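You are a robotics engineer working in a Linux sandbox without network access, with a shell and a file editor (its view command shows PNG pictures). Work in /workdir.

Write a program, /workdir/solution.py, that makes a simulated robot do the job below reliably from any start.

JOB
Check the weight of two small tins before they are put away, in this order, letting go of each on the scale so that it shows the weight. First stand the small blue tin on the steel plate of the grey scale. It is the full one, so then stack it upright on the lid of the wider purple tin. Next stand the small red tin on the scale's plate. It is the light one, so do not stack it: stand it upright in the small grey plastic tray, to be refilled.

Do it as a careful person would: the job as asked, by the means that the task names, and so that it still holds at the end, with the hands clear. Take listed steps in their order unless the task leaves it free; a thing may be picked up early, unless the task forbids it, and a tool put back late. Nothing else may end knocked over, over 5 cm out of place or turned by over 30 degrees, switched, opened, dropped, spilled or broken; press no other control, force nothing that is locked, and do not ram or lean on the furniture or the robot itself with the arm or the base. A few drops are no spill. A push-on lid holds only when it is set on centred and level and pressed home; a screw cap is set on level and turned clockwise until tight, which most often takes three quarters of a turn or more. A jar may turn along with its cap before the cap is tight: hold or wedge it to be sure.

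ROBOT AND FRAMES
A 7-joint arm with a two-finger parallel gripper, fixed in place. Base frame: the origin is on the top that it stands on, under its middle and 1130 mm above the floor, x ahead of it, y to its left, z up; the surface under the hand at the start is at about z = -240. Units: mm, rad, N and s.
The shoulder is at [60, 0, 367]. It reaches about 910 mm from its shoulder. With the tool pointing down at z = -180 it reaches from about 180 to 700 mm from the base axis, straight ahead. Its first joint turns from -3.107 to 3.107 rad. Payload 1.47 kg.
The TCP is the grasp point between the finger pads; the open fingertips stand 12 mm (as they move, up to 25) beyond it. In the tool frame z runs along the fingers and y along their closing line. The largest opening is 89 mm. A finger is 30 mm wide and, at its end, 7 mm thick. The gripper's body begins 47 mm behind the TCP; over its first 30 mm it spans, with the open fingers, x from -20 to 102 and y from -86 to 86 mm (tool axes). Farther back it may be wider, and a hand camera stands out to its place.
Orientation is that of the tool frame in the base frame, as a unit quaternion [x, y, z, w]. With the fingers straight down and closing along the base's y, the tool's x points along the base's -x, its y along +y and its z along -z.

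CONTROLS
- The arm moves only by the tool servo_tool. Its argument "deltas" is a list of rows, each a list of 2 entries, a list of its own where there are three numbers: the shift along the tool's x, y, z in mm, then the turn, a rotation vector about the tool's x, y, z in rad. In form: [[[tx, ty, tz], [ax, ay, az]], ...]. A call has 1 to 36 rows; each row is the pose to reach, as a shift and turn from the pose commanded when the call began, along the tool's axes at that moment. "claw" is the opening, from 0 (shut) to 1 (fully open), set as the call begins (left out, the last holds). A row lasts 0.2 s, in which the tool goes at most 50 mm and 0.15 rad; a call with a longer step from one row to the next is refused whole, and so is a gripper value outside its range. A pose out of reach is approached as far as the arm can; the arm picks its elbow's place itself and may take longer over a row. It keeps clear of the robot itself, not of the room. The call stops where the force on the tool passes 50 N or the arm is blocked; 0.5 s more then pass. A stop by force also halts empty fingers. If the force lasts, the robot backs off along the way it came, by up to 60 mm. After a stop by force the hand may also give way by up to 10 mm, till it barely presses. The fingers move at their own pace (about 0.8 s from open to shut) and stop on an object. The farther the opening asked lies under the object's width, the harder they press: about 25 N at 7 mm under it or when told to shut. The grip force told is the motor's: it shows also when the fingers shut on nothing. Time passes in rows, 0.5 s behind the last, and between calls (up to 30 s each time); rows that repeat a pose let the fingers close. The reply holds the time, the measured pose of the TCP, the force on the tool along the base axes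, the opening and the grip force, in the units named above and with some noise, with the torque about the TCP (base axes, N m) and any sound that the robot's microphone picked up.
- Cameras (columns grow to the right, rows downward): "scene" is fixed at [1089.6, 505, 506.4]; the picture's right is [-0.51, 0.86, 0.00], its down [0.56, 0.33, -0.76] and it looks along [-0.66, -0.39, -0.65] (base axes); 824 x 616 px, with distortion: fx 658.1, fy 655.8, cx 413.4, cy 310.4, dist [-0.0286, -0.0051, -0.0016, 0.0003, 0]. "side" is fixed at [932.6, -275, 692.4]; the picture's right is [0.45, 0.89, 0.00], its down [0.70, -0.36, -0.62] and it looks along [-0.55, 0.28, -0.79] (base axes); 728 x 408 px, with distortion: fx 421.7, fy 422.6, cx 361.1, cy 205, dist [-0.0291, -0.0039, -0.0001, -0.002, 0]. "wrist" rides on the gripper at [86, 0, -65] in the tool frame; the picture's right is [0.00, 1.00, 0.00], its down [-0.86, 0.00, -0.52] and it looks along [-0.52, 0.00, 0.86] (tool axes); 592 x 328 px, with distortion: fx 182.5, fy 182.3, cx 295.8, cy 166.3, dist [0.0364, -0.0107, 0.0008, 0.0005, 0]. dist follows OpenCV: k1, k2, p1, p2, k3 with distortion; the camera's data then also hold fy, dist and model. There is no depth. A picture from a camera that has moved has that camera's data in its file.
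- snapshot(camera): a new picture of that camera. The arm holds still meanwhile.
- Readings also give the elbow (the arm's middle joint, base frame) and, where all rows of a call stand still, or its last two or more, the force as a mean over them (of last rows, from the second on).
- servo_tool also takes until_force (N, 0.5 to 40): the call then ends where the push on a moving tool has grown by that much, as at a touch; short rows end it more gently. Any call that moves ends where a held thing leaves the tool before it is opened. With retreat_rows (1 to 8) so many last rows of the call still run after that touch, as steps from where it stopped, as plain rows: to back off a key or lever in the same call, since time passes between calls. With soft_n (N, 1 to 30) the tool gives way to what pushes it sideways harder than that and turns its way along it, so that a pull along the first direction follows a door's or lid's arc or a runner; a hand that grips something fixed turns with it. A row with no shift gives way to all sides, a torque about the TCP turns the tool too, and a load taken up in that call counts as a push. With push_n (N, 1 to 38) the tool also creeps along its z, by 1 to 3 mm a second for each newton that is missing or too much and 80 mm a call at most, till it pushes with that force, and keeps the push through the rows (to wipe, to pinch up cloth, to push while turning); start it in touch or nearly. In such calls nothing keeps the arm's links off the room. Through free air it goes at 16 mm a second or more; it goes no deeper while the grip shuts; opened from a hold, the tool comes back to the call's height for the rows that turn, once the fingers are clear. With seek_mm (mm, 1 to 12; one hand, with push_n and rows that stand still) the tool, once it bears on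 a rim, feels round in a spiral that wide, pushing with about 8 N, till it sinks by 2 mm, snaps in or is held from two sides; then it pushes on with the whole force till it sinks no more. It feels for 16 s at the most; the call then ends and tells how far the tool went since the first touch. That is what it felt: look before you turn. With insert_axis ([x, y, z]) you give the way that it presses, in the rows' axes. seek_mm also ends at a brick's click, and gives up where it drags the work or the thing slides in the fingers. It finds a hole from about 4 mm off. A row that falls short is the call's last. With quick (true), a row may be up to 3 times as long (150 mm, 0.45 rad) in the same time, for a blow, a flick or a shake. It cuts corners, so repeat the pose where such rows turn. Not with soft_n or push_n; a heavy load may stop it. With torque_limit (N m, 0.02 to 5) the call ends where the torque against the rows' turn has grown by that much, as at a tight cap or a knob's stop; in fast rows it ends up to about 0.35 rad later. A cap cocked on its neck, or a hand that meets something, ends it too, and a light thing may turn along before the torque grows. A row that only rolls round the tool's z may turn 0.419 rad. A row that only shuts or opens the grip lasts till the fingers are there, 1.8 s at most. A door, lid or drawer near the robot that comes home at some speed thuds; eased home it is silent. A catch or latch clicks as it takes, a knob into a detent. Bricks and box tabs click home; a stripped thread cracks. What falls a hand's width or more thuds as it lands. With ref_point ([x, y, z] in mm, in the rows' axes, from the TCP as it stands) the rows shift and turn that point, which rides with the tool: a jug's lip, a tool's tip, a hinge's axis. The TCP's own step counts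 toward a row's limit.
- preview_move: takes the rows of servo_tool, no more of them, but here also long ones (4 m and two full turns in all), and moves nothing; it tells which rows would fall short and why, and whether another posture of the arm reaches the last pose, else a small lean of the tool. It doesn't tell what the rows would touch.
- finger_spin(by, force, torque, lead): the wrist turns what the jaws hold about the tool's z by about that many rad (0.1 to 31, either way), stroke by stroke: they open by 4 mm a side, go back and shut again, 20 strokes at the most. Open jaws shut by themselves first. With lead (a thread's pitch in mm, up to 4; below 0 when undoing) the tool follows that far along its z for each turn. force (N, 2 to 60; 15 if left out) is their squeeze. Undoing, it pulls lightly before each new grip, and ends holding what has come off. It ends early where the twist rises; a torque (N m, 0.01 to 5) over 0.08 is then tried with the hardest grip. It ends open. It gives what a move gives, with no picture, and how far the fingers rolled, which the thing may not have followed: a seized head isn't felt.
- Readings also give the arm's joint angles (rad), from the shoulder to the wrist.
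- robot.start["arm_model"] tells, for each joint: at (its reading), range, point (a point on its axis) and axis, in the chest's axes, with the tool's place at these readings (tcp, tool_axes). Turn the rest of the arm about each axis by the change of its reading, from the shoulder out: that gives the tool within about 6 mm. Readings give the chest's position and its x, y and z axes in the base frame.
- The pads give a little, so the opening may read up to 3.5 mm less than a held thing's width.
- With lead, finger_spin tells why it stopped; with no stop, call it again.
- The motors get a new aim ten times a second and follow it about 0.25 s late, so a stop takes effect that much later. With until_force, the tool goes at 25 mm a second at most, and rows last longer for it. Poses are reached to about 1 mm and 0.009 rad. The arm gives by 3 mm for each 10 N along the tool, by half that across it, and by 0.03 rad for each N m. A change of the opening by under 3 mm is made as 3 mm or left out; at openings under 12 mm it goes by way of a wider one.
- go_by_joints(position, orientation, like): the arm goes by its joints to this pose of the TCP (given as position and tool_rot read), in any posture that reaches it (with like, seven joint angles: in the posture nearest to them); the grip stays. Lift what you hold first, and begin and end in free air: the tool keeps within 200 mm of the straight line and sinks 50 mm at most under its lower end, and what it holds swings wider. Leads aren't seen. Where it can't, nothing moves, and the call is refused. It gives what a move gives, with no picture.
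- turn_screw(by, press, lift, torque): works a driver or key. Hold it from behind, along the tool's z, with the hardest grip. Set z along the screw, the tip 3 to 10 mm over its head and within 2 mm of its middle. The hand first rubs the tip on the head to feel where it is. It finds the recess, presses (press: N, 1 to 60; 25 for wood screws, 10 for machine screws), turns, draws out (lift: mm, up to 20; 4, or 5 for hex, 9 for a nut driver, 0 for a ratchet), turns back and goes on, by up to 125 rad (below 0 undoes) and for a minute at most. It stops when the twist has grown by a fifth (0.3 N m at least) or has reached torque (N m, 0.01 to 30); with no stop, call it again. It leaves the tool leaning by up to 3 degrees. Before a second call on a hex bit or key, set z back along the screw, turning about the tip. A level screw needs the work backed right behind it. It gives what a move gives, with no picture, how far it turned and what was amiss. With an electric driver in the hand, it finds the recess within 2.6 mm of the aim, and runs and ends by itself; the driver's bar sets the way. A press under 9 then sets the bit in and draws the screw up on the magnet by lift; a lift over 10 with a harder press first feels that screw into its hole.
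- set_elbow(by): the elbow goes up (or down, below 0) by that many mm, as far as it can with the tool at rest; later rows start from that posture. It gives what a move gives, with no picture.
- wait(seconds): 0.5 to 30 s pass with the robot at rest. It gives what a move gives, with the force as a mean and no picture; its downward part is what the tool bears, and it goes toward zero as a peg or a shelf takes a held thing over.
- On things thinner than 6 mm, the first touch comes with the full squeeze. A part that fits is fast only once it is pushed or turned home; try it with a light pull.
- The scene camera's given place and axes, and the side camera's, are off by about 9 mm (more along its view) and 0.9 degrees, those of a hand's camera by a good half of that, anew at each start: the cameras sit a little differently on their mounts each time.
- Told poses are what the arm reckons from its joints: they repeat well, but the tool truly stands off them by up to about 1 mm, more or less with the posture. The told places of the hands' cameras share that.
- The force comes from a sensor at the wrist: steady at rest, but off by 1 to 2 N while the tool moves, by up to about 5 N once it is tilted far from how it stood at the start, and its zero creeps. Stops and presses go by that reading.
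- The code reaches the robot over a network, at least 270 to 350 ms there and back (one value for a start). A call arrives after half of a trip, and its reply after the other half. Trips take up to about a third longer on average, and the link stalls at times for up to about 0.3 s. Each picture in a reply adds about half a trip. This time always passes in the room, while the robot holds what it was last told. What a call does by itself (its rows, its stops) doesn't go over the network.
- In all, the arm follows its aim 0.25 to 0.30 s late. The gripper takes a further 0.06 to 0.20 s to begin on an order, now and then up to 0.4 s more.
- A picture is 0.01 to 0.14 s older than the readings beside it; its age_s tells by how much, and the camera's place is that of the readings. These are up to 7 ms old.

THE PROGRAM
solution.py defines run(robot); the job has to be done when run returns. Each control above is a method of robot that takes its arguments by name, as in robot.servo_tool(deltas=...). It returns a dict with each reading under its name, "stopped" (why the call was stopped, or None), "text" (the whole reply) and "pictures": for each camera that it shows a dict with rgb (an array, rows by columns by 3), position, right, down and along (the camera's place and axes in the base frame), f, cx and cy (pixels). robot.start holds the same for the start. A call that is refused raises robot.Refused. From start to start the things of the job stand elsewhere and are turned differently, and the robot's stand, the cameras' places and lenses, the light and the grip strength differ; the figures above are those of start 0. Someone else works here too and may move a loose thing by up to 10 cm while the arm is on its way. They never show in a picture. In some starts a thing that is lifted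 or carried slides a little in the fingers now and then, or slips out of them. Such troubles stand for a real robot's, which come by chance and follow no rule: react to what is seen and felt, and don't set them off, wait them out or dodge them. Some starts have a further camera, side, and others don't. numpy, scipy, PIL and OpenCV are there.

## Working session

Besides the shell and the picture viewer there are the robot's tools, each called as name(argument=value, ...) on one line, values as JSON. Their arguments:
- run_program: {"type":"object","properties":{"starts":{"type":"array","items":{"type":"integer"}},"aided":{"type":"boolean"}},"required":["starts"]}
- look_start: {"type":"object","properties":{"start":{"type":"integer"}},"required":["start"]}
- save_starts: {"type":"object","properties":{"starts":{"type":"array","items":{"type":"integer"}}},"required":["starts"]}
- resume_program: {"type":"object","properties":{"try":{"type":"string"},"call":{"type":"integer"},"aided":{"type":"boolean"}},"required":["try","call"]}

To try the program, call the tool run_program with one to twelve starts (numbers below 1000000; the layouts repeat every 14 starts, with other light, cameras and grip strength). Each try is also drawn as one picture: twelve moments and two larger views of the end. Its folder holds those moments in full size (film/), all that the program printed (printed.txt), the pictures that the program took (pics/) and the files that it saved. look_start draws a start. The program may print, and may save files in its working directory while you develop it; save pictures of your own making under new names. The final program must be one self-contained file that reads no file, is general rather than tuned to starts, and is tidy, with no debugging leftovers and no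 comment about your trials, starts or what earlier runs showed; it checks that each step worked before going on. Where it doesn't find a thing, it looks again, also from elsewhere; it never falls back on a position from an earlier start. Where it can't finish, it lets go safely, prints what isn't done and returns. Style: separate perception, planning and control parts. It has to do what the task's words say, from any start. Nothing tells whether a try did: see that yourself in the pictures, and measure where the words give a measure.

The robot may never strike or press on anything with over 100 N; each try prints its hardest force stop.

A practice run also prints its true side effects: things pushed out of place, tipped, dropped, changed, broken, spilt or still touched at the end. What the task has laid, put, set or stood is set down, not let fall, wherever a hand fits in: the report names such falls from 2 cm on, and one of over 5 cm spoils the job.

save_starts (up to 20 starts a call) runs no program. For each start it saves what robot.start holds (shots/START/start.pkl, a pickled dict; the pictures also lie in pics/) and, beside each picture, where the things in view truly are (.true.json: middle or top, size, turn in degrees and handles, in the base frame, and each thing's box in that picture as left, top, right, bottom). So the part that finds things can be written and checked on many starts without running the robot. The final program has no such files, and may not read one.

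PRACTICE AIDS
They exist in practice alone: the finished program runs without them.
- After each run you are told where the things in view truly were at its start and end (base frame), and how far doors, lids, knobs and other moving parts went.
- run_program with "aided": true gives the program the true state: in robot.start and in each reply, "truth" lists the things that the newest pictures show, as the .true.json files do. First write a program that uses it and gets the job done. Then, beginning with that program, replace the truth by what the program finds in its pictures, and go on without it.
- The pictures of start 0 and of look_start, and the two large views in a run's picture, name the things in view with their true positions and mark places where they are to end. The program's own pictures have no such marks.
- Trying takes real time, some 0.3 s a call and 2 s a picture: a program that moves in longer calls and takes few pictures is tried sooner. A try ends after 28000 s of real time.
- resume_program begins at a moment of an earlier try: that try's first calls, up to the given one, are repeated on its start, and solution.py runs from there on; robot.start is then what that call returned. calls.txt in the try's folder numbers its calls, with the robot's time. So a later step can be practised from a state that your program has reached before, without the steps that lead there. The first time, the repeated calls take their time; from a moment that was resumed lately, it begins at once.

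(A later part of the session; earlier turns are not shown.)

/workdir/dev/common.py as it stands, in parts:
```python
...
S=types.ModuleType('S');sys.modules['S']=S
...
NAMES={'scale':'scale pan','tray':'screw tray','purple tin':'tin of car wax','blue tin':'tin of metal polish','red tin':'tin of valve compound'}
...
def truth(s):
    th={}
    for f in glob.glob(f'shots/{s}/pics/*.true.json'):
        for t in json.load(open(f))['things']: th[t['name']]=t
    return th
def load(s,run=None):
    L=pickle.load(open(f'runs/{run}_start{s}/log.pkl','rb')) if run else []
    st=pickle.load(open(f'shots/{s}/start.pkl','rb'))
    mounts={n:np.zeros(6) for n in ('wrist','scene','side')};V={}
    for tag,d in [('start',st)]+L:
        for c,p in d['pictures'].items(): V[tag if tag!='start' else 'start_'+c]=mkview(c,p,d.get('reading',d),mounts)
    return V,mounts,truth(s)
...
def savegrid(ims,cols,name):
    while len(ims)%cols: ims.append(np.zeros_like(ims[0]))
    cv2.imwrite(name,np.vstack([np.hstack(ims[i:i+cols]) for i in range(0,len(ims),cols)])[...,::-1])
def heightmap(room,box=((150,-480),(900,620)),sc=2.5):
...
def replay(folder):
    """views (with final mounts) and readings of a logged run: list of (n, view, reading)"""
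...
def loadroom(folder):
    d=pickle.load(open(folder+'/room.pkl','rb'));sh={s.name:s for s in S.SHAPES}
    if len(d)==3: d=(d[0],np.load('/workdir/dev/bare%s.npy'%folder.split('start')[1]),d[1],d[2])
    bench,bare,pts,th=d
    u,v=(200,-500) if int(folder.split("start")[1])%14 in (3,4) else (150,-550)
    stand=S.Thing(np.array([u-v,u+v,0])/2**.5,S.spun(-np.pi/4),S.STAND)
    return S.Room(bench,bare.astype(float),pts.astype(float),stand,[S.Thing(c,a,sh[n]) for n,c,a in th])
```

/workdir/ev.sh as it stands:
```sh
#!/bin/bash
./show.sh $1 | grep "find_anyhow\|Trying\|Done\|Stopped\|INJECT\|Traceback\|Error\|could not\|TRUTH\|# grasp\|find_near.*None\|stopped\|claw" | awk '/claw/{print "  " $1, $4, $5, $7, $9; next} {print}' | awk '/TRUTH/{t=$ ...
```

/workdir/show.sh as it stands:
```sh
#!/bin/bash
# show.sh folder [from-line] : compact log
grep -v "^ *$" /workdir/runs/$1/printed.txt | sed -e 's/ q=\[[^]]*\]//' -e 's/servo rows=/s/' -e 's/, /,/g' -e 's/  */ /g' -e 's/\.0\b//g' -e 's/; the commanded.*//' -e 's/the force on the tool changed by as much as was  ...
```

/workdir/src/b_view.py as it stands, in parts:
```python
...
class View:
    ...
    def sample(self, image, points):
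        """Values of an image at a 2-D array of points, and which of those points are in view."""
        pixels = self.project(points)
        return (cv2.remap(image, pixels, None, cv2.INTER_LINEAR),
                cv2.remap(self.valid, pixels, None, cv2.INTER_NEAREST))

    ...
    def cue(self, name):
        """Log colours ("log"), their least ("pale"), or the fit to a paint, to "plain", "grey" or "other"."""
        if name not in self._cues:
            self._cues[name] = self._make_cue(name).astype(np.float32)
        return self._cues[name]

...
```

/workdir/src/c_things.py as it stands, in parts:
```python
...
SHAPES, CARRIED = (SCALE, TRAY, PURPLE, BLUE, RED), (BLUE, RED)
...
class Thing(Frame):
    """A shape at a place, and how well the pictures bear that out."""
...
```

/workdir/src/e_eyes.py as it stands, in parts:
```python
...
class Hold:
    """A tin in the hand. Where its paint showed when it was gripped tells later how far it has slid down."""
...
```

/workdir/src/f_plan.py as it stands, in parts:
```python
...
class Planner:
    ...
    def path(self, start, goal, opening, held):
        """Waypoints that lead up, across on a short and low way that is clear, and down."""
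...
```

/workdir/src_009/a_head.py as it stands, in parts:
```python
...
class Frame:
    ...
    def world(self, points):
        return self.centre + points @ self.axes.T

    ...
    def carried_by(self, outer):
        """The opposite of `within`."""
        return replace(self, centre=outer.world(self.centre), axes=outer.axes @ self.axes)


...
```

```bash
cd /workdir; ./ev.sh 010_start3
```

```text
 TRUTH tray ((571,-218,-236),None) -20
 grasp [ 461.5 448.8 -205.4] turn 0 lean 0 scale
 TRUTH blue ((521,488,-210),0) 7
 grasp [ 521.5 487. -205.4] turn -20 lean 22 scale
 grasp [ 521.4 487.6 -205.4] turn -20 lean 22 scale
 TRUTH blue ((638,260,-139),0) 4
 40 s13 {'until_force': 4} t=133.2 p=[638.4,260.6,-159.9] F=[0,-0.3,-0.4] op=73.3/28.1 stopped in row 11: TOUCH
Done: the blue tin was stood on the scale.
 grasp [ 638.7 260.1 -159.4] turn 0 lean 0 purple tin
 grasp [ 638.3 259.8 -159.4] turn 0 lean 0 purple tin
 TRUTH blue ((376,110,-147),77) -46
 find_near None
 TRUTH blue ((496,213,-92),90) -65
 find_anyhow None
 TRUTH blue ((161,587,-15),84) 1
 find_anyhow purple tin c=[ 367.9 95.5 -216.4] s=0.69
 TRUTH blue ((361,93,-153),90) -73
 92 s13 {'until_force': 4} t=233.9 p=[365.3,94.6,-139] F=[0.1,-0.1,-1.8] op=72.2/27.8 stopped in row 3: TOUCH
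Trying again: the blue tin did not come to rest where it should.
 TRUTH blue ((368,89,-146),90) -13
 97 s13 {'until_force': 4} t=243.5 p=[368.9,93,-142.7] F=[0.4,-0.1,0.2] op=72.2/28.1 stopped in row 4: TOUCH
Trying again: the blue tin did not come to rest where it should.
 TRUTH blue ((372,82,-146),90) 47
 102 s13 {'until_force': 4} t=252.5 p=[369.3,88.3,-142.6] F=[0.2,0,-1.9] op=72.2/28.3 stopped in row 4: TOUCH
 TRUTH blue ((372,86,-153),90) 46
Trying again: the blue tin did not come to rest where it should.
 TRUTH blue ((476,318,-162),92) 74
 105 s24 {'until_force': 4} t=261.4 p=[471.8,320.3,-186.6] F=[0.2,0.1,-1.9] op=72.2/27.8 stopped in row 11: TOUCH
 TRUTH blue ((476,320,-202),91) 75
 TRUTH blue ((476,322,-203),90) 78
 grasp [ 470. 320. -205.4] turn -50 lean 0 purple tin
 find_near None
 find_near None
 find_near None
 find_anyhow blue tin c=[ 475.3 321.3 -203.1] ax=[-0.98 0.21 0.04] s=0.77
 grasp [ 477.3 321.4 -203. ] turn -50 lean 0 bench
 TRUTH blue ((468,319,-138),90) 128
 132 s24 {'until_force': 4} t=329.8 p=[470.9,319.4,-203] F=[0.6,-0.1,-1.9] op=72.5/28.5 stopped in row 16: TOUCH
 TRUTH blue ((466,322,-203),90) 128
 grasp [ 470. 320. -202.6] turn -0 lean 0 bench
 find_near None
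 grasp [ 466.6 321. -202.6] turn -2 lean 0 bench
 141 s25 {'until_force': 4} t=351.1 p=[470,319.2,-202] F=[0.6,-0.2,-1.9] op=73.7/27.7 stopped in row 17: TOUCH
 TRUTH blue ((470,319,-203),90) 128
 grasp [ 470. 320. -202.6] turn -0 lean 0 bench
 find_near None
 grasp [ 470.5 319.5 -202.6] turn 1 lean 0 bench
 150 s25 {'until_force': 4} t=372.5 p=[469.8,320.4,-201.4] F=[0.6,-0.2,-1.4] op=73.7/27.9 stopped in row 17: TOUCH
 grasp [ 470. 320. -202.6] turn 0 lean 0 bench
 find_near None
 grasp [ 471.1 320.1 -202.6] turn -0 lean 0 bench
 159 s24 {'until_force': 4} t=394.5 p=[469.8,319.1,-202.4] F=[0.4,0.1,-1.6] op=73.7/27.9 stopped in row 16: TOUCH
 TRUTH blue ((468,320,-203),90) 128
 grasp [ 470. 320. -202.5] turn 0 lean 0 bench
 find_near None
 grasp [ 468.6 319.9 -202.5] turn -1 lean 0 bench
 168 s24 {'until_force': 4} t=414.9 p=[469.7,318.8,-200.2] F=[0.6,0,-2] op=73.7/28 stopped in row 16: TOUCH
 TRUTH blue ((472,316,-203),90) 128
 grasp [ 470. 320. -202.4] turn -0 lean 0 bench
 find_near None
 grasp [ 473.3 315.3 -202.4] turn -1 lean 0 bench
 TRUTH blue ((473,314,-138),90) 127
 177 s25 {'until_force': 4} t=436.6 p=[470.2,319.7,-202.2] F=[0.3,-0.1,-1.7] op=72.2/27.8 stopped in row 17: TOUCH
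 TRUTH blue ((469,319,-203),90) 128
 TRUTH blue ((468,321,-203),90) 128
 grasp [ 470. 320. -202.3] turn -0 lean 0 bench
 find_near None
 grasp [ 469.1 320.1 -202.3] turn 1 lean 0 bench
 186 s24 {'until_force': 4} t=457.3 p=[470.5,319.8,-201.5] F=[0,0.2,-2] op=72.9/28.3 stopped in row 16: TOUCH
 TRUTH blue ((470,320,-203),90) 128
 TRUTH blue ((467,324,-203),90) 128
 grasp [ 470. 320. -202.4] turn -0 lean 0 bench
 find_near None
 grasp [ 468.2 323.4 -202.4] turn 1 lean 0 bench
 TRUTH blue ((467,322,-140),90) 129
 195 s24 {'until_force': 4} t=478.1 p=[469.9,320,-199.6] F=[0.3,-0.2,-1.9] op=73.7/28.4 stopped in row 16: TOUCH
 TRUTH blue ((470,320,-203),90) 128
 TRUTH blue ((468,322,-203),90) 128
 grasp [ 470. 320. -202.5] turn -0 lean 0 bench
 find_near None
 grasp [ 469.2 321.6 -202.5] turn 1 lean 0 bench
 203 s5 t=494.4 p=[468.9,321.7,-141.6] F=[0.3,0.6,0.3] op=53.4/0.1 stopped in row 5: the held thing left the tool
 TRUTH blue ((476,327,-203),90) 127
Trying again: a move was stopped in row 5: the held thing left the tool
 find_anyhow blue tin c=[ 479.1 327.3 -202.6] ax=[ 0.79 0.61 -0.03] s=0.77
 grasp [ 480. 328. -199.2] turn -0 lean -17 bench
 find_near None
 grasp [ 478. 327.2 -199.2] turn -1 lean -17 bench
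 TRUTH blue ((475,325,-141),90) 128
 227 s11 t=548.5 p=[475,323.6,-128.1] F=[0.4,0.1,0.3] op=53.4/0.2 stopped in row 5: the held thing left the tool
 TRUTH blue ((439,311,-193),42) 144
Trying again: a move was stopped in row 5: the held thing left the tool
 find_anyhow blue tin c=[ 439.9 310.4 -193.7] ax=[0.47 0.5 0.73] s=0.72
 grasp [ 439.8 310.6 -194.6] turn 7 lean -29 purple tin
 find_near None
 grasp [ 438.1 309.5 -194.6] turn 4 lean -29 purple tin
 251 s30 t=605.9 p=[428.6,250.8,-130.6] F=[-0.2,0.4,0.8] op=53.4/0 stopped in row 10: the held thing left the tool
 TRUTH blue ((483,323,-203),90) 140
Trying again: a move was stopped in row 10: the held thing left the tool
 TRUTH blue ((421,375,-203),90) -40
 find_anyhow blue tin c=[ 422.7 374.7 -203.4] ax=[-0.66 -0.75 -0.02] s=0.76
 grasp [ 426.6 378.4 -198.1] turn 3 lean -17 bench
 find_near None
 grasp [ 424.2 379.4 -198.1] turn 8 lean -17 bench
 TRUTH blue ((439,379,-135),32) -71
 277 s24 {'until_force': 4} t=669.6 p=[437.2,377.6,-187.1] F=[0.6,-0.9,0.6] op=73.7/28 stopped in row 15: TOUCH
 TRUTH blue ((438,379,-195),33) -71
 TRUTH blue ((423,358,-210),0) -71
 grasp [ 440. 380. -205.4] turn -50 lean 0 purple tin
 find_near None
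 grasp [ 421.7 357.2 -205.4] turn -30 lean 0 purple tin
 find_near None
 grasp [ 422.6 357.4 -205.4] turn -30 lean 0 purple tin
 TRUTH blue ((368,95,-134),0) -125
 291 s13 {'until_force': 4} t=699.6 p=[367.4,95,-154.4] F=[0.4,-0.2,-1.7] op=73.3/28.1 stopped in row 10: TOUCH
Done: the blue tin was stood on the purple tin.
 grasp [ 591. 457.6 -194.4] turn 0 lean 33 scale
 grasp [ 590.6 457.2 -194.4] turn 0 lean 33 scale
 TRUTH red ((649,236,-144),0) 44
 307 s13 {'until_force': 4} t=734.4 p=[635,231.8,-148.7] F=[0.7,-0.8,0.2] op=72.9/28.1 stopped in row 11: TOUCH
Done: the red tin was stood on the scale.
 grasp [ 649.6 236. -154.4] turn 80 lean -8 tray
 grasp [ 649.3 237.2 -154.4] turn 80 lean -8 tray
 TRUTH red ((574,-218,-149),0) 0
 322 s21 {'until_force': 4} t=771.3 p=[573,-217.2,-193.3] F=[0.4,-0.2,-1.7] op=72.5/28.1 stopped in row 17: TOUCH
 TRUTH red ((572,-217,-211),0) 4
Done: the red tin was stood on the tray.
```

View /workdir/runs/010_start3/film.png

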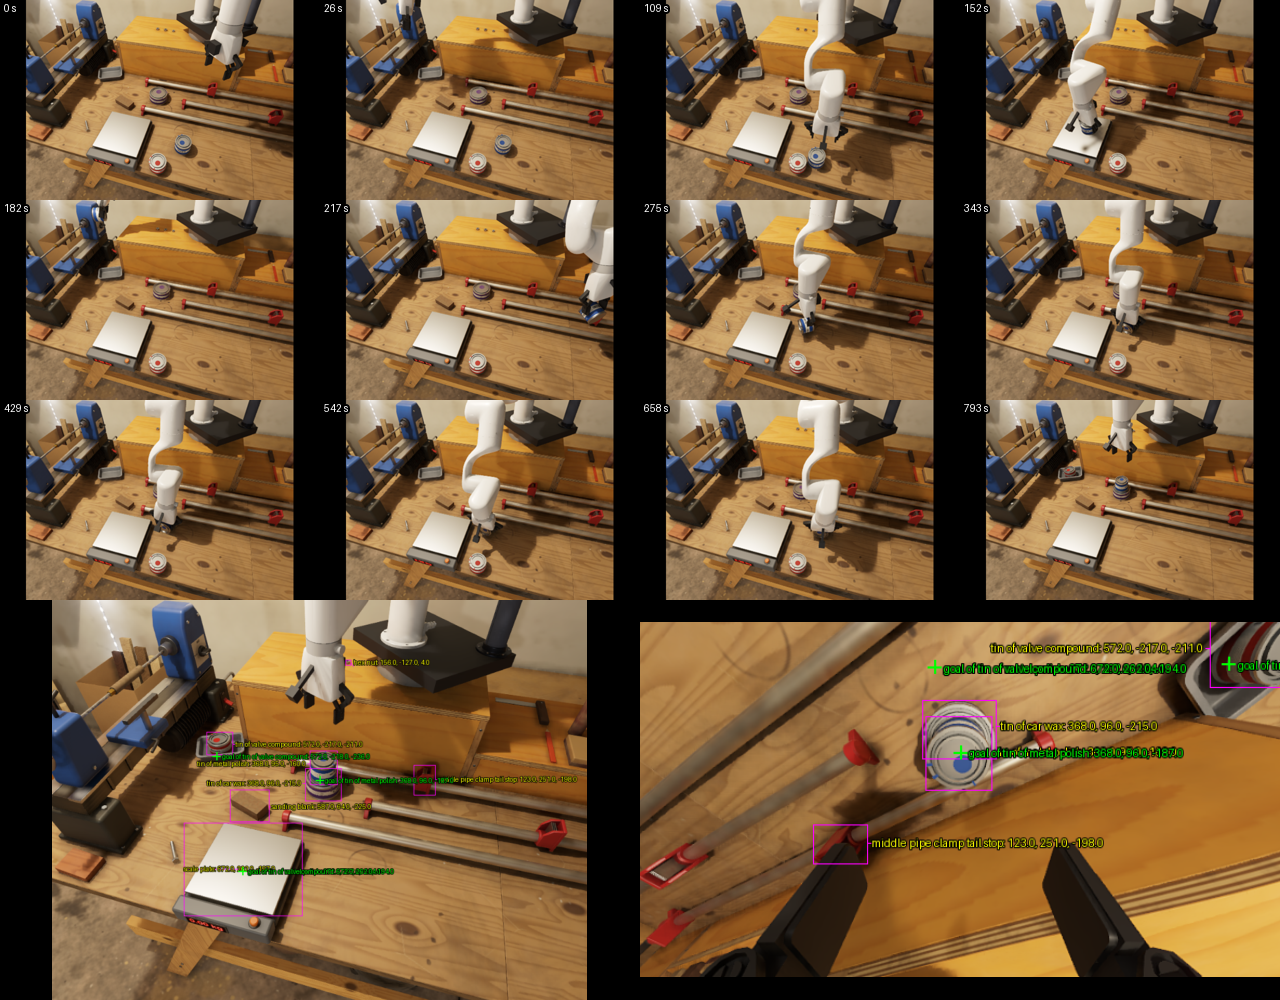

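```bash
cd /workdir && ./show.sh 010_start3 | awk '/^ ?4[0-9] /{f=1} f{print} /^ ?14[0-9] /{exit}' | cut -c1-150 | head -220
```

```text
 40 s13 {'until_force': 4} t=133.2 p=[638.4,260.6,-159.9] F=[0,-0.3,-0.4] op=73.3/28.1 stopped in row 11: TOUCH
 41 s1 {'claw': 1} t=134.5 p=[638.6,260.7,-159.8] F=[0.4,-0.3,0.2] op=88.9/0.1 
 42 s5 t=136.4 p=[636.7,260,-91.3] F=[0.5,-0.4,-0.1] op=88.9/0 
 43 wait rows=0 t=139.3 p=[637,260.1,-91.5] F=[0.5,-0.4,0] op=88.9/0.1 
 44 snap wrist
 # find_near 0.4s scale c=[ 671.9 260.7 -195.4] ax=[0. 0. 1.] hd=135 s=0.86
 # find_near 0.6s red tin c=[ 601.4 467.6 -216.4] ax=[0. 0. 1.] hd=-2 s=0.76
 # find_near 0.5s blue tin c=[ 638.7 260.1 -165.4] ax=[0. 0. 1.] hd=-0 s=0.69
Done: the blue tin was stood on the scale.
 # grasp 0.2s [ 638.7 260.1 -159.4] turn 0 lean 0 purple tin
 # path 0.0s z=-90 vias=0
 45 s6 t=143.7 p=[639.2,260.5,-89.9] F=[0.1,0.1,0] op=88.9/0.1 
 46 snap wrist
 # find_near 0.2s scale c=[ 672.3 261.1 -195.4] ax=[0. 0. 1.] hd=136 s=0.80
 # find_near 0.7s red tin c=[ 601.5 467.9 -216.4] ax=[0. 0. 1.] hd=-4 s=0.77
 # find_near 0.5s blue tin c=[ 638.3 259.8 -165.4] ax=[0. 0. 1.] hd=-1 s=0.71
 # grasp 0.2s [ 638.3 259.8 -159.4] turn 0 lean 0 purple tin
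 47 s16 {'until_force': 6} t=150 p=[638.4,259.4,-159.8] F=[-0.2,-0.1,-0.2] op=88.9/0.1 
 48 s1 {'claw': 0.6067415730337079} t=151.6 p=[638.5,259.4,-159.5] F=[-0.3,0.3,0.5] op=73.3/27.9 
 49 snap wrist
 50 s2 t=153.5 p=[638,259.2,-133.5] F=[-0.7,-0.4,0.9] op=72.9/10.3 
 # release 0.0s [ 402.7 119.5 -155. ] turn 0 lean 0
 # path 0.0s z=-130 vias=0
 51 s15 t=157.5 p=[357.3,103.8,-127.7] F=[0.5,0.6,3.4] op=72.2/27.9 
 TRUTH blue ((378,111,-146),75) -42
 TRUTH purple ((368,96,-215),0) -132
 52 s1 t=158.6 p=[355.4,102.7,-129.3] F=[1,0.5,4] op=72.2/28 
 TRUTH blue ((376,110,-147),77) -46
 53 snap wrist
 # follow 0.0s blue tin c=[0.1 0. 6.4] ax=[ 0. 0. -1.] hd=26 s=0.71
 # find_near 0.3s None
 # path 0.0s z=-80 vias=0
 54 s6 t=161.5 p=[417.9,125.2,-84.1] F=[0.2,-0.4,-2.1] op=72.2/28.2 
 TRUTH blue ((442,134,-95),93) -77
 55 s1 t=162.7 p=[418.8,125.1,-80.4] F=[0.3,-0.2,-2] op=72.2/28.7 
 TRUTH blue ((443,134,-91),94) -78
 56 snap wrist
 # follow 0.0s blue tin c=[0.1 0. 6.4] ax=[ 0. 0. -1.] hd=26 s=0.71
 # path 0.0s z=-80 vias=0
 57 s6 t=165.4 p=[508.2,106.9,-79.2] F=[0.5,-0.2,-1.9] op=72.2/27.7 
 TRUTH blue ((533,113,-92),90) -78
 58 snap wrist
 # follow 0.0s blue tin c=[0.1 0. 6.4] ax=[ 0. 0. -1.] hd=26 s=0.71
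 # path 0.0s z=-79 vias=0
 59 s5 t=168.1 p=[540.9,168.8,-80.6] F=[0.2,-0.5,-2.2] op=72.2/28.2 
 TRUTH blue ((565,177,-94),90) -71
 60 snap wrist
 # follow 0.0s blue tin c=[0.1 0. 6.4] ax=[ 0. 0. -1.] hd=26 s=0.71
 # path 0.0s z=-80 vias=0
 61 s6 t=170.8 p=[472.5,201.6,-79.6] F=[0.4,-0.3,-2] op=72.2/27.6 
 TRUTH blue ((496,213,-92),90) -65
 62 snap wrist
 # follow 0.0s blue tin c=[0.1 0. 6.4] ax=[ 0. 0. -1.] hd=26 s=0.71
 63 snap scene
 64 snap side
 # find_anyhow 2.0s None
 # path 0.0s z=130 vias=0
 65 s30 t=181.6 p=[507.7,-306.8,128.1] F=[0.6,-0.1,-2.1] op=72.2/27.9 
 TRUTH blue ((530,-320,113),86) -114
 66 s4 t=183.3 p=[506.4,-369.9,124] F=[-9.5,16,-1.3] op=72.5/28 
 TRUTH blue ((516,-378,108),90) -131
 67 s1 t=184.5 p=[510.4,-377.8,127.8] F=[-10.6,18.5,-4] op=72.5/27.7 
 TRUTH blue ((514,-380,110),90) -131
 68 snap wrist
 # follow 0.0s blue tin c=[ 1.9 -0.1 0.6] ax=[ 0. 0. -1.] hd=26 s=0.55
 # path 0.0s z=128 vias=0
 69 s14 t=188.8 p=[509.7,-222.4,74.1] F=[0.3,-0.7,-1.9] op=72.2/27.6 
 TRUTH blue ((510,-223,50),79) -40
 70 s1 t=190 p=[503.1,-207.3,69.9] F=[0.6,0.1,-1.8] op=72.2/27.9 
 TRUTH blue ((503,-207,46),79) -41
 71 snap wrist
 # follow 0.0s blue tin c=[ 1.9 -0.1 0.6] ax=[ 0. 0. -1.] hd=26 s=0.55
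 # path 0.0s z=70 vias=0
 72 s11 t=193.7 p=[641.3,-102.4,10.4] F=[0.4,-0.3,-2] op=72.2/27.9 
 TRUTH blue ((645,-103,-13),88) -95
 73 snap wrist
 # follow 0.0s blue tin c=[ 1.9 -0.1 0.6] ax=[ 0. 0. -1.] hd=26 s=0.55
 # path 0.0s z=10 vias=0
 74 s9 t=197.2 p=[548.8,43.8,9] F=[0.3,0,-2] op=72.2/28 
 TRUTH blue ((549,43,-15),79) -114
 75 snap wrist
 # follow 0.0s blue tin c=[ 1.9 -0.1 0.6] ax=[ 0. 0. -1.] hd=26 s=0.55
 # path 0.0s z=10 vias=0
 76 s12 t=201.2 p=[614.9,202.1,11] F=[0.3,-0.1,-1.8] op=72.2/27.4 
 TRUTH blue ((619,203,-14),86) -62
 77 snap wrist
 # follow 0.0s blue tin c=[ 1.9 -0.1 0.6] ax=[ 0. 0. -1.] hd=26 s=0.55
 # path 0.0s z=11 vias=0
 78 s12 t=205.3 p=[459.7,281.1,9] F=[0.2,0.4,-2] op=72.2/27.7 
 TRUTH blue ((459,281,-16),77) 22
 79 snap wrist
 # follow 0.0s blue tin c=[ 1.9 -0.1 0.6] ax=[ 0. 0. -1.] hd=26 s=0.55
 # path 0.0s z=10 vias=0
 80 s9 t=208.6 p=[437.9,452.5,9.4] F=[0.3,-0.2,-1.9] op=72.2/27.5 
 TRUTH blue ((441,455,-16),86) -31
 81 snap wrist
 # follow 0.0s blue tin c=[ 1.9 -0.1 0.6] ax=[ 0. 0. -1.] hd=26 s=0.55
 # path 0.0s z=10 vias=0
 82 s9 t=212 p=[266.4,443.8,10.1] F=[0.4,-0.1,-2] op=72.2/28.4 
 TRUTH blue ((266,444,-16),75) -48
 83 snap wrist
 # follow 0.0s blue tin c=[ 1.9 -0.1 0.6] ax=[ 0. 0. -1.] hd=26 s=0.55
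 # path 0.0s z=10 vias=0
 84 s12 t=215.9 p=[160.8,582.6,11.3] F=[0.4,0.1,-2] op=72.2/27.6 
 TRUTH blue ((161,587,-15),84) 1
 85 snap wrist
 # follow 0.0s blue tin c=[ 1.9 -0.1 0.6] ax=[ 0. 0. -1.] hd=26 s=0.55
 86 snap scene
 87 snap side
 # find_anyhow 3.9s purple tin c=[ 367.9 95.5 -216.4] ax=[0. 0. 1.] hd=0 s=0.69
 # release 0.0s [ 366.1 94.9 -160.8] turn 0 lean 0
 # path 0.0s z=11 vias=0
 88 s29 t=228.4 p=[319.5,80,-130.5] F=[-1.2,-0.7,14.7] op=72.2/27.6 
 TRUTH blue ((318,79,-153),90) -73
 89 s1 t=229.6 p=[319.6,80,-134.5] F=[-0.9,-0.5,18.4] op=72.2/28.2 
 90 snap wrist
 # follow 0.0s blue tin c=[ 1.9 -0.1 0.6] ax=[ 0. 0. -1.] hd=26 s=0.55
 # find_near 0.4s purple tin c=[ 368.4 94.6 -216.4] ax=[0. 0. 1.] hd=1 s=0.78
 # release 0.0s [ 366.6 94.1 -160.8] turn 0 lean 0
 # path 0.0s z=-134 vias=0
 91 s4 t=232.3 p=[364.3,93.8,-136.6] F=[-4.3,-1.1,17.7] op=72.2/28.3 
 TRUTH blue ((361,93,-153),90) -73
 92 s13 {'until_force': 4} t=233.9 p=[365.3,94.6,-139] F=[0.1,-0.1,-1.8] op=72.2/27.8 stopped in row 3: TOUCH
Trying again: the blue tin did not come to rest where it should.
 93 s3 t=235.5 p=[367.2,94.3,-98.5] F=[0,0.1,-1.6] op=72.2/27.6 
 TRUTH blue ((363,93,-109),90) -73
 # release 0.0s [ 367.7 92.9 -160.8] turn 50 lean 0
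 # path 0.0s z=-98 vias=0
 94 s11 t=238.6 p=[348.1,47.4,-135.8] F=[-0.2,0.1,-2] op=72.2/27.6 
 TRUTH blue ((346,44,-146),90) -22
 95 snap wrist
 # follow 0.0s blue tin c=[ 1.9 -0.1 0.6] ax=[ 0. 0. -1.] hd=26 s=0.55
 # find_near 0.5s purple tin c=[ 369.3 95. -216.4] ax=[0. 0. 1.] hd=-0 s=0.81
 # release 0.0s [ 368.9 93.2 -160.8] turn 60 lean 0
 # path 0.0s z=-136 vias=0
 96 s5 t=241.7 p=[369.5,92.6,-135.5] F=[0.2,0.2,-1.7] op=72.2/27.9 
 TRUTH blue ((368,89,-146),90) -13
 97 s13 {'until_force': 4} t=243.5 p=[368.9,93,-142.7] F=[0.4,-0.1,0.2] op=72.2/28.1 stopped in row 4: TOUCH
Trying again: the blue tin did not come to rest where it should.
 98 s3 t=245 p=[367.8,93.7,-102.7] F=[0,0.2,-1.4] op=72.2/27.6 
 # release 0.0s [ 370.5 93.6 -160.8] turn 110 lean 0
 # path 0.0s z=-103 vias=0
 99 s11 t=248.2 p=[401,53.8,-136.3] F=[-0.1,0.1,-1.9] op=72.2/28.5 
 TRUTH blue ((403,51,-147),90) 36
 100 snap wrist
 # follow 0.0s blue tin c=[ 1.9 -0.1 0.6] ax=[ 0. 0. -1.] hd=26 s=0.55
 # find_near 0.3s purple tin c=[ 368.6 88.1 -216.4] ax=[0. 0. 1.] hd=0 s=0.60
 # release 0.0s [ 370. 86.8 -160.8] turn 120 lean 0
 # path 0.0s z=-136 vias=0
 101 s4 t=250.7 p=[370,85.1,-135.9] F=[0.3,0.2,-1.9] op=72.2/27.5 
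 TRUTH blue ((372,82,-146),90) 47
 102 s13 {'until_force': 4} t=252.5 p=[369.3,88.3,-142.6] F=[0.2,0,-1.9] op=72.2/28.3 stopped in row 4: TOUCH
 TRUTH blue ((372,86,-153),90) 46
Trying again: the blue tin did not come to rest where it should.
 103 s3 t=254 p=[369.6,88.2,-102] F=[0.3,0.1,-1.8] op=72.2/28.1 
 # release 0.1s [ 471.8 319.7 -210.8] turn 130 lean 0
 # path 0.0s z=-102 vias=0
 104 s14 t=258.2 p=[472.7,318.5,-146.6] F=[0.1,0,-1.8] op=72.2/27.8 
 TRUTH blue ((476,318,-162),92) 74
 105 s24 {'until_force': 4} t=261.4 p=[471.8,320.3,-186.6] F=[0.2,0.1,-1.9] op=72.2/27.8 stopped in row 11: TOUCH
 TRUTH blue ((476,320,-202),91) 75
 106 s1 {'claw': 1} t=262.9 p=[471.7,320.3,-186.6] F=[0.4,0,0.1] op=88.9/0.1 
 TRUTH blue ((476,322,-203),90) 78
 107 s4 t=264.6 p=[470.5,320.2,-137.3] F=[0,0,0] op=88.9/0 
 # grasp 0.4s [ 470. 320. -205.4] turn -50 lean 0 purple tin
 # path 0.0s z=170 vias=0
 108 s9 t=267.7 p=[485.3,331.6,171.3] F=[0.6,0.1,0.1] op=88.9/0.1 
 109 go_by rows=0 t=271.8 p=[485.8,331.7,170.3] F=[0.4,0.1,0.2] op=88.9/0.2 
 # path 0.0s z=170 vias=0
 110 s9 t=274.8 p=[469.8,319,-136.6] F=[0.3,0.1,0.3] op=88.9/0 
 111 snap wrist
 # find_near 0.2s None
 # find_near 0.5s None
 # find_near 0.3s None
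 # path 0.0s z=-30 vias=0
 112 s12 t=279.7 p=[391.4,258.5,-29.9] F=[0.6,-0.2,0.2] op=88.9/0 
 113 snap wrist
 # path 0.0s z=-30 vias=0
 114 s5 t=282.2 p=[483.6,266.5,-29.9] F=[1,0.1,0.1] op=88.9/0 
 115 snap wrist
 # path 0.0s z=-30 vias=0
 116 s4 t=284.6 p=[493.9,339,-29.7] F=[0.8,-0.4,-0.1] op=88.9/0.1 
 117 snap wrist
 # path 0.0s z=-30 vias=0
 118 s4 t=286.9 p=[414.5,353,-30.2] F=[0.8,-0.4,0] op=88.9/0 
 119 snap wrist
 120 snap scene
 121 snap side
 # find_anyhow 14.3s blue tin c=[ 475.3 321.3 -203.1] ax=[-0.98 0.21 0.04] hd=74 s=0.77
 # path 0.0s z=-30 vias=0
 122 s5 t=304.9 p=[303.1,317.2,-29.6] F=[0.6,-0.5,0.1] op=88.9/0 
 123 snap wrist
 # path 0.0s z=-30 vias=0
 124 s9 t=308.4 p=[577.1,267,-30.8] F=[1,-0.1,0.3] op=88.9/0 
 125 snap wrist
 # grasp 0.4s [ 477.3 321.4 -203. ] turn -50 lean 0 bench
 # path 0.0s z=-31 vias=0
 126 s10 t=313.9 p=[476.5,321.6,-119.7] F=[0.3,-0.2,0.2] op=88.9/0 
 127 s19 {'until_force': 6} t=318.6 p=[478.2,321.1,-203.5] F=[0.3,-0.3,0.3] op=88.9/0.1 
 128 s1 {'claw': 0.6067415730337079} t=320.1 p=[478,321.1,-203.2] F=[0.3,0.1,0.7] op=72.9/27.5 
 129 snap wrist
 130 s5 t=322.6 p=[478,321,-137.8] F=[0,0.3,-2] op=72.9/27.9 
 # release 0.0s [ 470.5 320.4 -202.6] turn 0 lean 0
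 # path 0.0s z=-138 vias=0
 131 s10 t=325.6 p=[470.6,320.7,-137.8] F=[0.6,-0.2,-1.9] op=72.9/27.9 
 TRUTH blue ((468,319,-138),90) 128
 132 s24 {'until_force': 4} t=329.8 p=[470.9,319.4,-203] F=[0.6,-0.1,-1.9] op=72.5/28.5 stopped in row 16: TOUCH
 133 s1 {'claw': 1} t=331.3 p=[471,319.8,-203.2] F=[0.3,0.1,0.3] op=88.9/0.1 
 TRUTH blue ((466,322,-203),90) 128
 134 s6 t=333.5 p=[470,320.4,-119.8] F=[0.2,0,0.2] op=88.9/0 
 # grasp 0.7s [ 470. 320. -202.6] turn -0 lean 0 bench
 # path 0.0s z=-119 vias=0
 135 s3 t=335.7 p=[470.7,319.9,-118.5] F=[0.4,0.3,0.1] op=88.9/0.1 
 136 snap wrist
 # find_near 0.2s scale c=[ 672.2 263.4 -195.4] ax=[0. 0. 1.] hd=135 s=0.90
 # find_near 0.5s None
 # find_near 0.3s blue tin c=[ 466.6 321. -202.6] ax=[ 0.8 0.59 -0.1 ] hd=117 s=0.62
 # grasp 0.4s [ 466.6 321. -202.6] turn -2 lean 0 bench
 137 s20 {'until_force': 6} t=342.7 p=[465.6,321.1,-202.4] F=[0.2,0.2,0.3] op=88.9/0.1 
 138 s1 {'claw': 0.6067415730337079} t=344.2 p=[465.6,321,-202.1] F=[1,0.3,0.2] op=73.7/27.7 
```

```bash
cd /workdir && cat dev/common.py; ls runs/010_start3 runs/010_start3/pics | head -40; ls runs/010_start3/film; grep -h "# follow" runs/00[89]*/printed.txt runs/010_start{4,5,13}/printed.txt | sed -e 's/.*follow [0-9.]*s //' | awk '{print $NF}' | sort | uniq -c
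```

```text
import sys,pickle,time,json,glob,os,types
import numpy as np,cv2
np.set_printoptions(precision=2,suppress=True,linewidth=160)
S=types.ModuleType('S');sys.modules['S']=S
exec(compile(''.join(open(f).read() for f in sorted(glob.glob('/workdir/src/[a-z]_*.py'))),'solution','exec'),S.__dict__)
from scipy.spatial.transform import Rotation
NAMES={'scale':'scale pan','tray':'screw tray','purple tin':'tin of car wax','blue tin':'tin of metal polish','red tin':'tin of valve compound'}
def mkview(c,p,rd,mounts):
    v=S.View(c,p,mounts[c]);v.tcp=np.array(rd['position']);v.R=Rotation.from_quat(rd['tool_rot']).as_matrix()
    if c=='wrist':
        for sg in (-1,1):
            v.hide(v.tcp+np.r_[S.box_corners((-18,sg*42,-50),(18,sg*56,15)),S.box_corners((-18,sg*42,-60),(18,sg*88,-35))]@v.R.T,6)
        v.hide(v.tcp+S.box_corners((-20,-60,-60),(22,60,-45))@v.R.T,6)
    return v
def truth(s):
    th={}
    for f in glob.glob(f'shots/{s}/pics/*.true.json'):
        for t in json.load(open(f))['things']: th[t['name']]=t
    return th
def load(s,run=None):
    L=pickle.load(open(f'runs/{run}_start{s}/log.pkl','rb')) if run else []
    st=pickle.load(open(f'shots/{s}/start.pkl','rb'))
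    mounts={n:np.zeros(6) for n in ('wrist','scene','side')};V={}
    for tag,d in [('start',st)]+L:
        for c,p in d['pictures'].items(): V[tag if tag!='start' else 'start_'+c]=mkview(c,p,d.get('reading',d),mounts)
    return V,mounts,truth(s)
def err(th,T):
    if th is None: return '   none   '
    t=T[NAMES[th.shape.name]];c=np.array(t.get('centre',t.get('top')))
    return '%.2f/%5.1f'%(th.score,np.linalg.norm((th.centre-c)[:2]))
def cal(s,run):
    V,m,T=load(s,run);mm,bench=pickle.load(open(f'dev/c{run}_{s}.pkl','rb'))
    for k in m: m[k][:]=mm[k]
    return V,bench,T
def tthing(sh,T):
    t=T[NAMES[sh.name]];c=np.array(t.get('centre',t.get('top')),float);c[2]=-240+sh.lift
    return S.Thing(c,S.spun(np.radians(t['yaw'])),sh)
def crop(v,things,size=150,zoom=3,cols=((0,255,0),(255,0,255),(255,255,0))):
    c=v.project(things[0].centre);o=np.round(c).astype(int)-size//2
    M=np.array([[zoom,0,-o[0]*zoom+(zoom-1)/2],[0,zoom,-o[1]*zoom+(zoom-1)/2]],float)
    im=cv2.warpAffine(v.rgb,M,(size*zoom,size*zoom),flags=cv2.INTER_CUBIC)
    for th,col in zip(things,cols):
        eye=v.placed()[0]
        for p in th.shape.patches:
            if p.cue in('step','fall'):
                w=th.world(p.points);f=((eye-w)*(p.normals@th.axes.T)).sum(1)>0
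                for q in v.project(w[f]):
                    cv2.circle(im,tuple(np.round(M@np.r_[q,1]).astype(int).tolist()),1,col,-1)
    return im
def savegrid(ims,cols,name):
    while len(ims)%cols: ims.append(np.zeros_like(ims[0]))
    cv2.imwrite(name,np.vstack([np.hstack(ims[i:i+cols]) for i in range(0,len(ims),cols)])[...,::-1])
def heightmap(room,box=((150,-480),(900,620)),sc=2.5):
    lo,hi=np.array(box,float);n=((hi-lo)/sc).astype(int);H=np.zeros(n)
    p=room.points;p=p[((p[:,:2]>lo)&(p[:,:2]<hi-sc)).all(1)];c=((p[:,:2]-lo)/sc).astype(int)
    np.maximum.at(H,(c[:,0],c[:,1]),p[:,2]-room.bench)
    im=cv2.applyColorMap(np.uint8(np.clip(np.sqrt(H/380),0,1)*255),cv2.COLORMAP_TURBO)[...,::-1].copy();im[H==0]=0
    for t in room.things.values():
        o=(t.world(t.shape.outline)[:,:2]-lo)/sc
        cv2.polylines(im,[cv2.convexHull(np.round(o[:,::-1]).astype(np.int32))],True,(255,255,255),1)
    return im[::-1,::-1]
def replay(folder):
    """views (with final mounts) and readings of a logged run: list of (n, view, reading)"""
    log,mounts=pickle.load(open(folder+'/log.pkl','rb'));out=[];rd=None
    for n,(name,k,r) in enumerate(log):
        if 'tool_rot' in r: rd=r
        for c,p in r['pictures'].items():
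            p=dict(p);p['rgb']=cv2.imdecode(p['rgb'],cv2.IMREAD_COLOR)
            v=S.View(c,p,mounts[c])
            if c=='wrist':
                if n==0: hand=S.tool_frame(r).within(v.told)
                v.hand=hand.carried_by(v.told);S.hide_hand(v,rd['opening'])
            v.n=n;v.reading=rd;v.truth={t['name']:t for t in r.get('truth') or []};out.append(v)
    return out
def loadroom(folder):
    d=pickle.load(open(folder+'/room.pkl','rb'));sh={s.name:s for s in S.SHAPES}
    if len(d)==3: d=(d[0],np.load('/workdir/dev/bare%s.npy'%folder.split('start')[1]),d[1],d[2])
    bench,bare,pts,th=d
    u,v=(200,-500) if int(folder.split("start")[1])%14 in (3,4) else (150,-550)
    stand=S.Thing(np.array([u-v,u+v,0])/2**.5,S.spun(-np.pi/4),S.STAND)
    return S.Room(bench,bare.astype(float),pts.astype(float),stand,[S.Thing(c,a,sh[n]) for n,c,a in th])
runs/010_start3:
calls.txt
film
film.png
log.pkl
pics
printed.txt
room.pkl
solution.py

runs/010_start3/pics:
000_scene.json
000_scene.png
000_side.json
000_side.png
000_wrist.json
000_wrist.png
005_wrist.json
005_wrist.png
007_wrist.json
007_wrist.png
010_wrist.json
010_wrist.png
012_wrist.json
012_wrist.png
015_wrist.json
015_wrist.png
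017_wrist.json
017_wrist.png
020_wrist.json
020_wrist.png
022_wrist.json
022_wrist.png
025_wrist.json
025_wrist.png
027_wrist.json
027_wrist.png
029_wrist.json
029_wrist.png
032_wrist.json
00_0s.png
01_26s.png
02_109s.png
03_152s.png
04_182s.png
05_217s.png
06_275s.png
07_343s.png
08_429s.png
09_542s.png
10_658s.png
11_793s.png
      1 s=0.65
      2 s=0.66
      1 s=0.68
      2 s=0.70
      2 s=0.71
      2 s=0.72
      2 s=0.73
      2 s=0.74
      1 s=0.75
      4 s=0.77
      1 s=0.78
      4 s=0.79
      1 s=0.81
      5 s=0.82
      9 s=0.83
      6 s=0.84
      6 s=0.85
      4 s=0.86
     19 s=0.87
     13 s=0.88
      8 s=0.89
      3 s=0.90
      3 s=0.91
     17 s=0.92
      4 s=0.93
      5 s=0.94
      5 s=0.95
      7 s=0.96
      3 s=0.97
      7 s=0.98
      4 s=0.99
```

```bash
cd /workdir && cat > dev/w1.py <<'E'
import sys; sys.path.insert(0,'dev')
from common import *
V=replay('runs/010_start3')
ims=[v.rgb for v in V if v.camera=='wrist' and v.n in (49,53,56,68)]
savegrid(ims,2,'exp/w1.png')
room=loadroom('runs/010_start3')
im=heightmap(room,((100,-760),(1000,860)),2.5)
cv2.imwrite('exp/w1h.png',cv2.resize(im,None,fx=1.6,fy=1.6,interpolation=cv2.INTER_NEAREST)[...,::-1])
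p=room.points
for y0 in range(-560,-260,40):
    print(y0,[int(p[(abs(p[:,0]-x)<20)&(abs(p[:,1]-y0)<20),2].max(initial=-240)) for x in range(400,900,40)])
E
python3 dev/w1.py
```

```text
-560 [-240, -240, -240, -240, -240, -240, -240, -240, -240, -240, -240, -240, -240]
-520 [-240, -240, -240, -240, -240, -240, -240, -240, -240, -240, -240, -240, -240]
-480 [-240, -240, 39, -240, -240, -240, -240, -240, -240, -240, -240, -240, -240]
-440 [-240, -116, 69, 48, -240, 63, -60, -240, -240, -240, -240, -240, -240]
-400 [-240, -218, 16, 52, 76, 75, 64, -60, -240, -240, -240, -240, -240]
-360 [-240, -240, -222, -116, 50, -58, 64, 52, -61, -240, -240, -240, -240]
-320 [4, -240, -240, -240, -240, -62, -58, -53, -56, -63, -240, -240, -240]
-280 [4, 7, -240, -240, -240, -240, -56, -56, -55, -55, -240, -240, -240]
```

View /workdir/exp/w1.png

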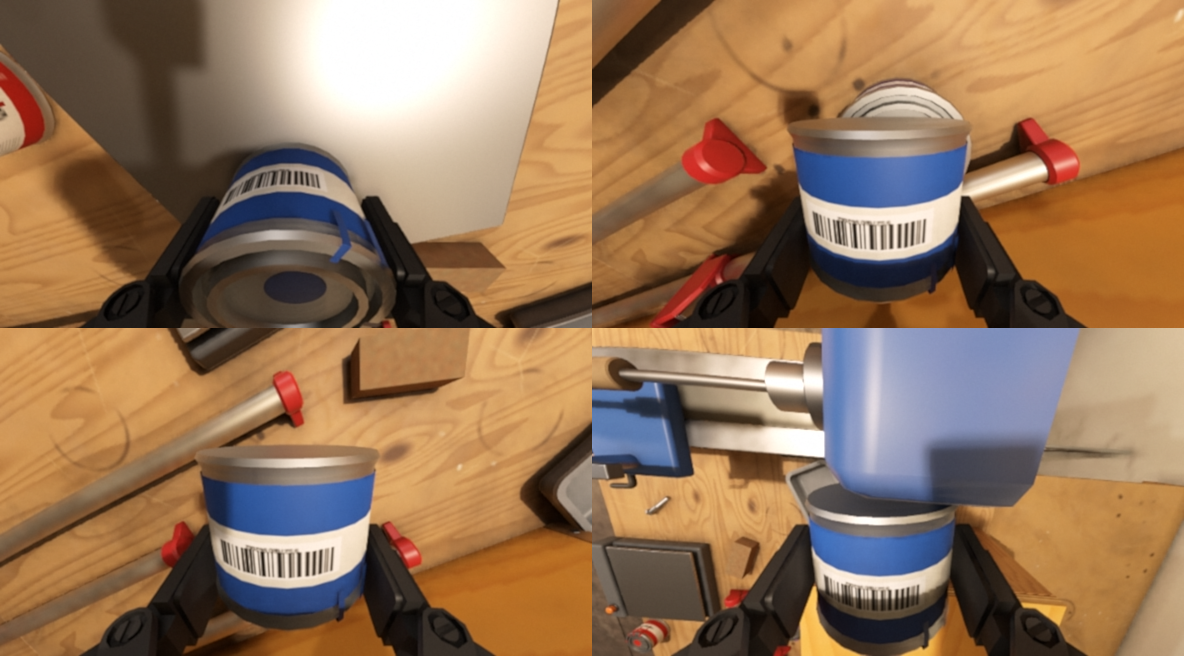

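View /workdir/runs/010_start3/film/04_182s.png

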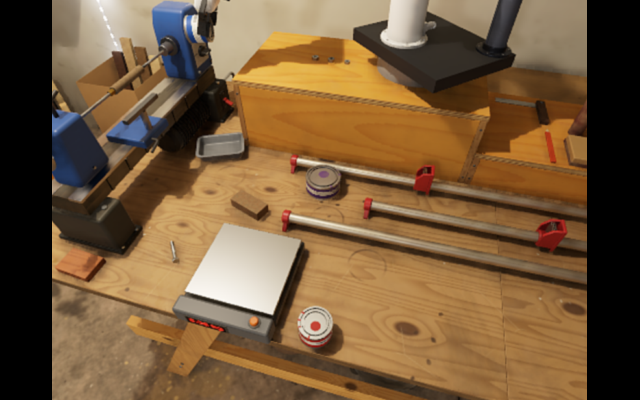

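```bash
cd /workdir && cat > dev/w2.py <<'E'
import sys; sys.path.insert(0,'dev')
from common import *
import copy
for folder in sorted(glob.glob('runs/00[6-9]_start*')+glob.glob('runs/010_start*')):
    if not os.path.exists(folder+'/log.pkl'): continue
    try: log,_=pickle.load(open(folder+'/log.pkl','rb')); V={v.n:v for v in replay(folder) if v.camera=='wrist'}
    except Exception as e: print(folder,e); continue
    hold=None;out=[];fresh=False
    for n,(name,k,r) in enumerate(log):
        if 'claw' in k: hold=None;fresh=k['claw']<0.9
        if n not in V or n==0: continue
        v=V[n]
        if fresh:
            fresh=False
            c=[(np.linalg.norm(np.subtract(v.truth[NAMES[s.name]]['centre'],v.hand.centre)),i) for i,s in enumerate(S.CARRIED) if NAMES[s.name] in v.truth and 'centre' in v.truth[NAMES[s.name]]]
            if not c or min(c)[0]>50: continue
            sh=S.CARRIED[min(c)[1]];t=v.truth[NAMES[sh.name]]
            if t.get('tilt',0)>5: continue
            hold=S.Hold(S.Thing(np.array(t['centre'],float),np.eye(3),sh),v,v.reading['opening']);first=copy.deepcopy(hold.tin)
        elif hold and abs(v.reading['opening']-hold.width)<7:
            t=v.truth.get(NAMES[sh.name])
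            if not t or 'centre' not in t: continue
            hold.tin=copy.deepcopy(first);tin=first.carried_by(v.hand)
            slides=np.arange(-6,42,0.5)
            paint,seen=v.sample(v.cue(sh.colour),tin.world(hold.points)-np.outer(slides,S.UP)[:,None])
            count=seen.sum(1,keepdims=True)+1.0
            now,then=(seen*(x-(x*seen).sum(1,keepdims=True)/count) for x in (paint,hold.paint))
            L=(now*then).sum(1)/np.sqrt((now**2).sum(1)*(then**2).sum(1)+1)
            true=tin.centre[2]-t['centre'][2]
            if L.max()<0.8 or abs(true)>3 or t.get('tilt',0)>5 or abs(slides[L.argmax()]-true)>2: out.append('%d%s:%.2f/%.0f(%.0f,t%s)'%(n,sh.name[0],L.max(),slides[L.argmax()],true,t.get('tilt')))
            else: out.append('.')
    print(folder[5:],' '.join(out))
E
python3 dev/w2.py
```

```text
006_start0 
006_start11 
006_start3 
006_start6 
006_start7 
006_start8 
007_start0 . 40b:0.65/6(8,t27) . 60b:0.63/2(0,t23)
007_start9 
008_start0 36b:0.90/6(6,t0) 38b:0.88/6(6,t0) . . . 70r:0.91/4(3,t1) . .
008_start11 40b:0.76/1(1,t0) 42b:0.73/1(1,t1) . 58b:0.85/3(4,t0) . . . .
008_start3 . 42b:0.92/0(-0,t17) 44b:0.91/0(0,t17) 46b:0.92/0(-0,t18) 48b:0.92/0(0,t17) . 54b:0.92/0(0,t17) 56b:0.91/0(0,t17) 58b:0.92/0(0,t17) 60b:0.92/0(0,t17) . 66b:0.92/1(1,t17) 68b:0.91/1(2,t17) 70b:0.91/1(1,t18) 72b:0.93/0(2,t17) . 78b:0.93/0(2,t17) 80b:0.92/0(1,t17) 82b:0.93/0(2,t18) 84b:0.93/0(2,t17) 88b:0.95/0(2,t0) 90b:0.93/0(2,t17) 92b:0.92/0(3,t17) 94b:0.93/0(2,t18) 96b:0.93/0(3,t17) . 102b:0.93/0(2,t17) 104b:0.92/0(2,t17) 106b:0.93/0(2,t17) 108b:0.93/0(2,t18) . 114b:0.93/0(2,t17) 116b:0.92/0(2,t17) 118b:0.93/0(2,t17) 120b:0.93/0(2,t17) 124b:0.96/6(8,t1) 126b:0.85/12(9,t17) 128b:0.86/12(9,t17) 130b:0.86/12(8,t18) 132b:0.86/11(9,t18) 136b:0.96/6(8,t0) 138b:0.84/12(9,t18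) 140b:0.86/12(9,t17) 142b:0.86/12(8,t18) 144b:0.85/12(8,t18) 148b:0.96/6(9,t0) 150b:0.70/22(13,t18) 152b:0.73/22(13,t17) 154b:0.75/22(13,t18) 156b:0.76/22(13,t17) 160b:0.96/10(13,t1) 162b:0.72/21(13,t18) 164b:0.72/22(13,t18) 166b:0.76/22(12,t18) 168b:0.75/22(13,t18) 172b:0.96/10(13,t0) 174b:0.71/22(13,t18) 176b:0.73/32(19,t16) 178b:0.78/32(20,t16) 180b:0.78/32(20,t16) 184b:0.67/12(23,t11) 189b:0.67/14(23,t7) 193b:0.67/14(23,t7) 197b:0.64/14(24,t7) 201b:0.51/14(24,t7) 205b:0.42/14(23,t10) 209b:0.69/16(24,t3) 212b:0.73/16(24,t4)
008_start6 . . . . . . . . . .
008_start7 . . . . . . . .
008_start8 . . . . . . . . . . .
008_start9 . . . . . . . 87r:0.83/0(0,t16) 93r:0.83/-0(-0,t16) 95r:0.84/-0(-1,t15) 100r:0.82/0(0,t22) 102r:0.83/0(-0,t15) 120b:0.98/0(-1,t7) .
009_start1 . . .
009_start10 . . . .
009_start12 
009_start2 .
009_start3 .
009_start4 .
009_start5 
010_start13 . . . .
010_start3 . 53b:0.22/-1(12,t77) 56b:0.21/0(6,t94) 58b:0.29/18(8,t90) 60b:0.30/18(8,t90) 62b:0.30/18(7,t90) 68b:0.55/-6(12,t90) 71b:0.20/-2(18,t79) 73b:0.22/-1(18,t88) 75b:0.23/-1(18,t79) 77b:0.19/0(20,t86) 79b:0.21/0(20,t77) 81b:0.20/1(19,t86) 83b:0.17/4(21,t75) 85b:0.20/3(20,t84) 90b:-0.03/41(13,t90) 95b:0.02/-4(5,t90) 100b:0.00/26(4,t90) . . .
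010_start4 . . . .
010_start5 . . . .
```

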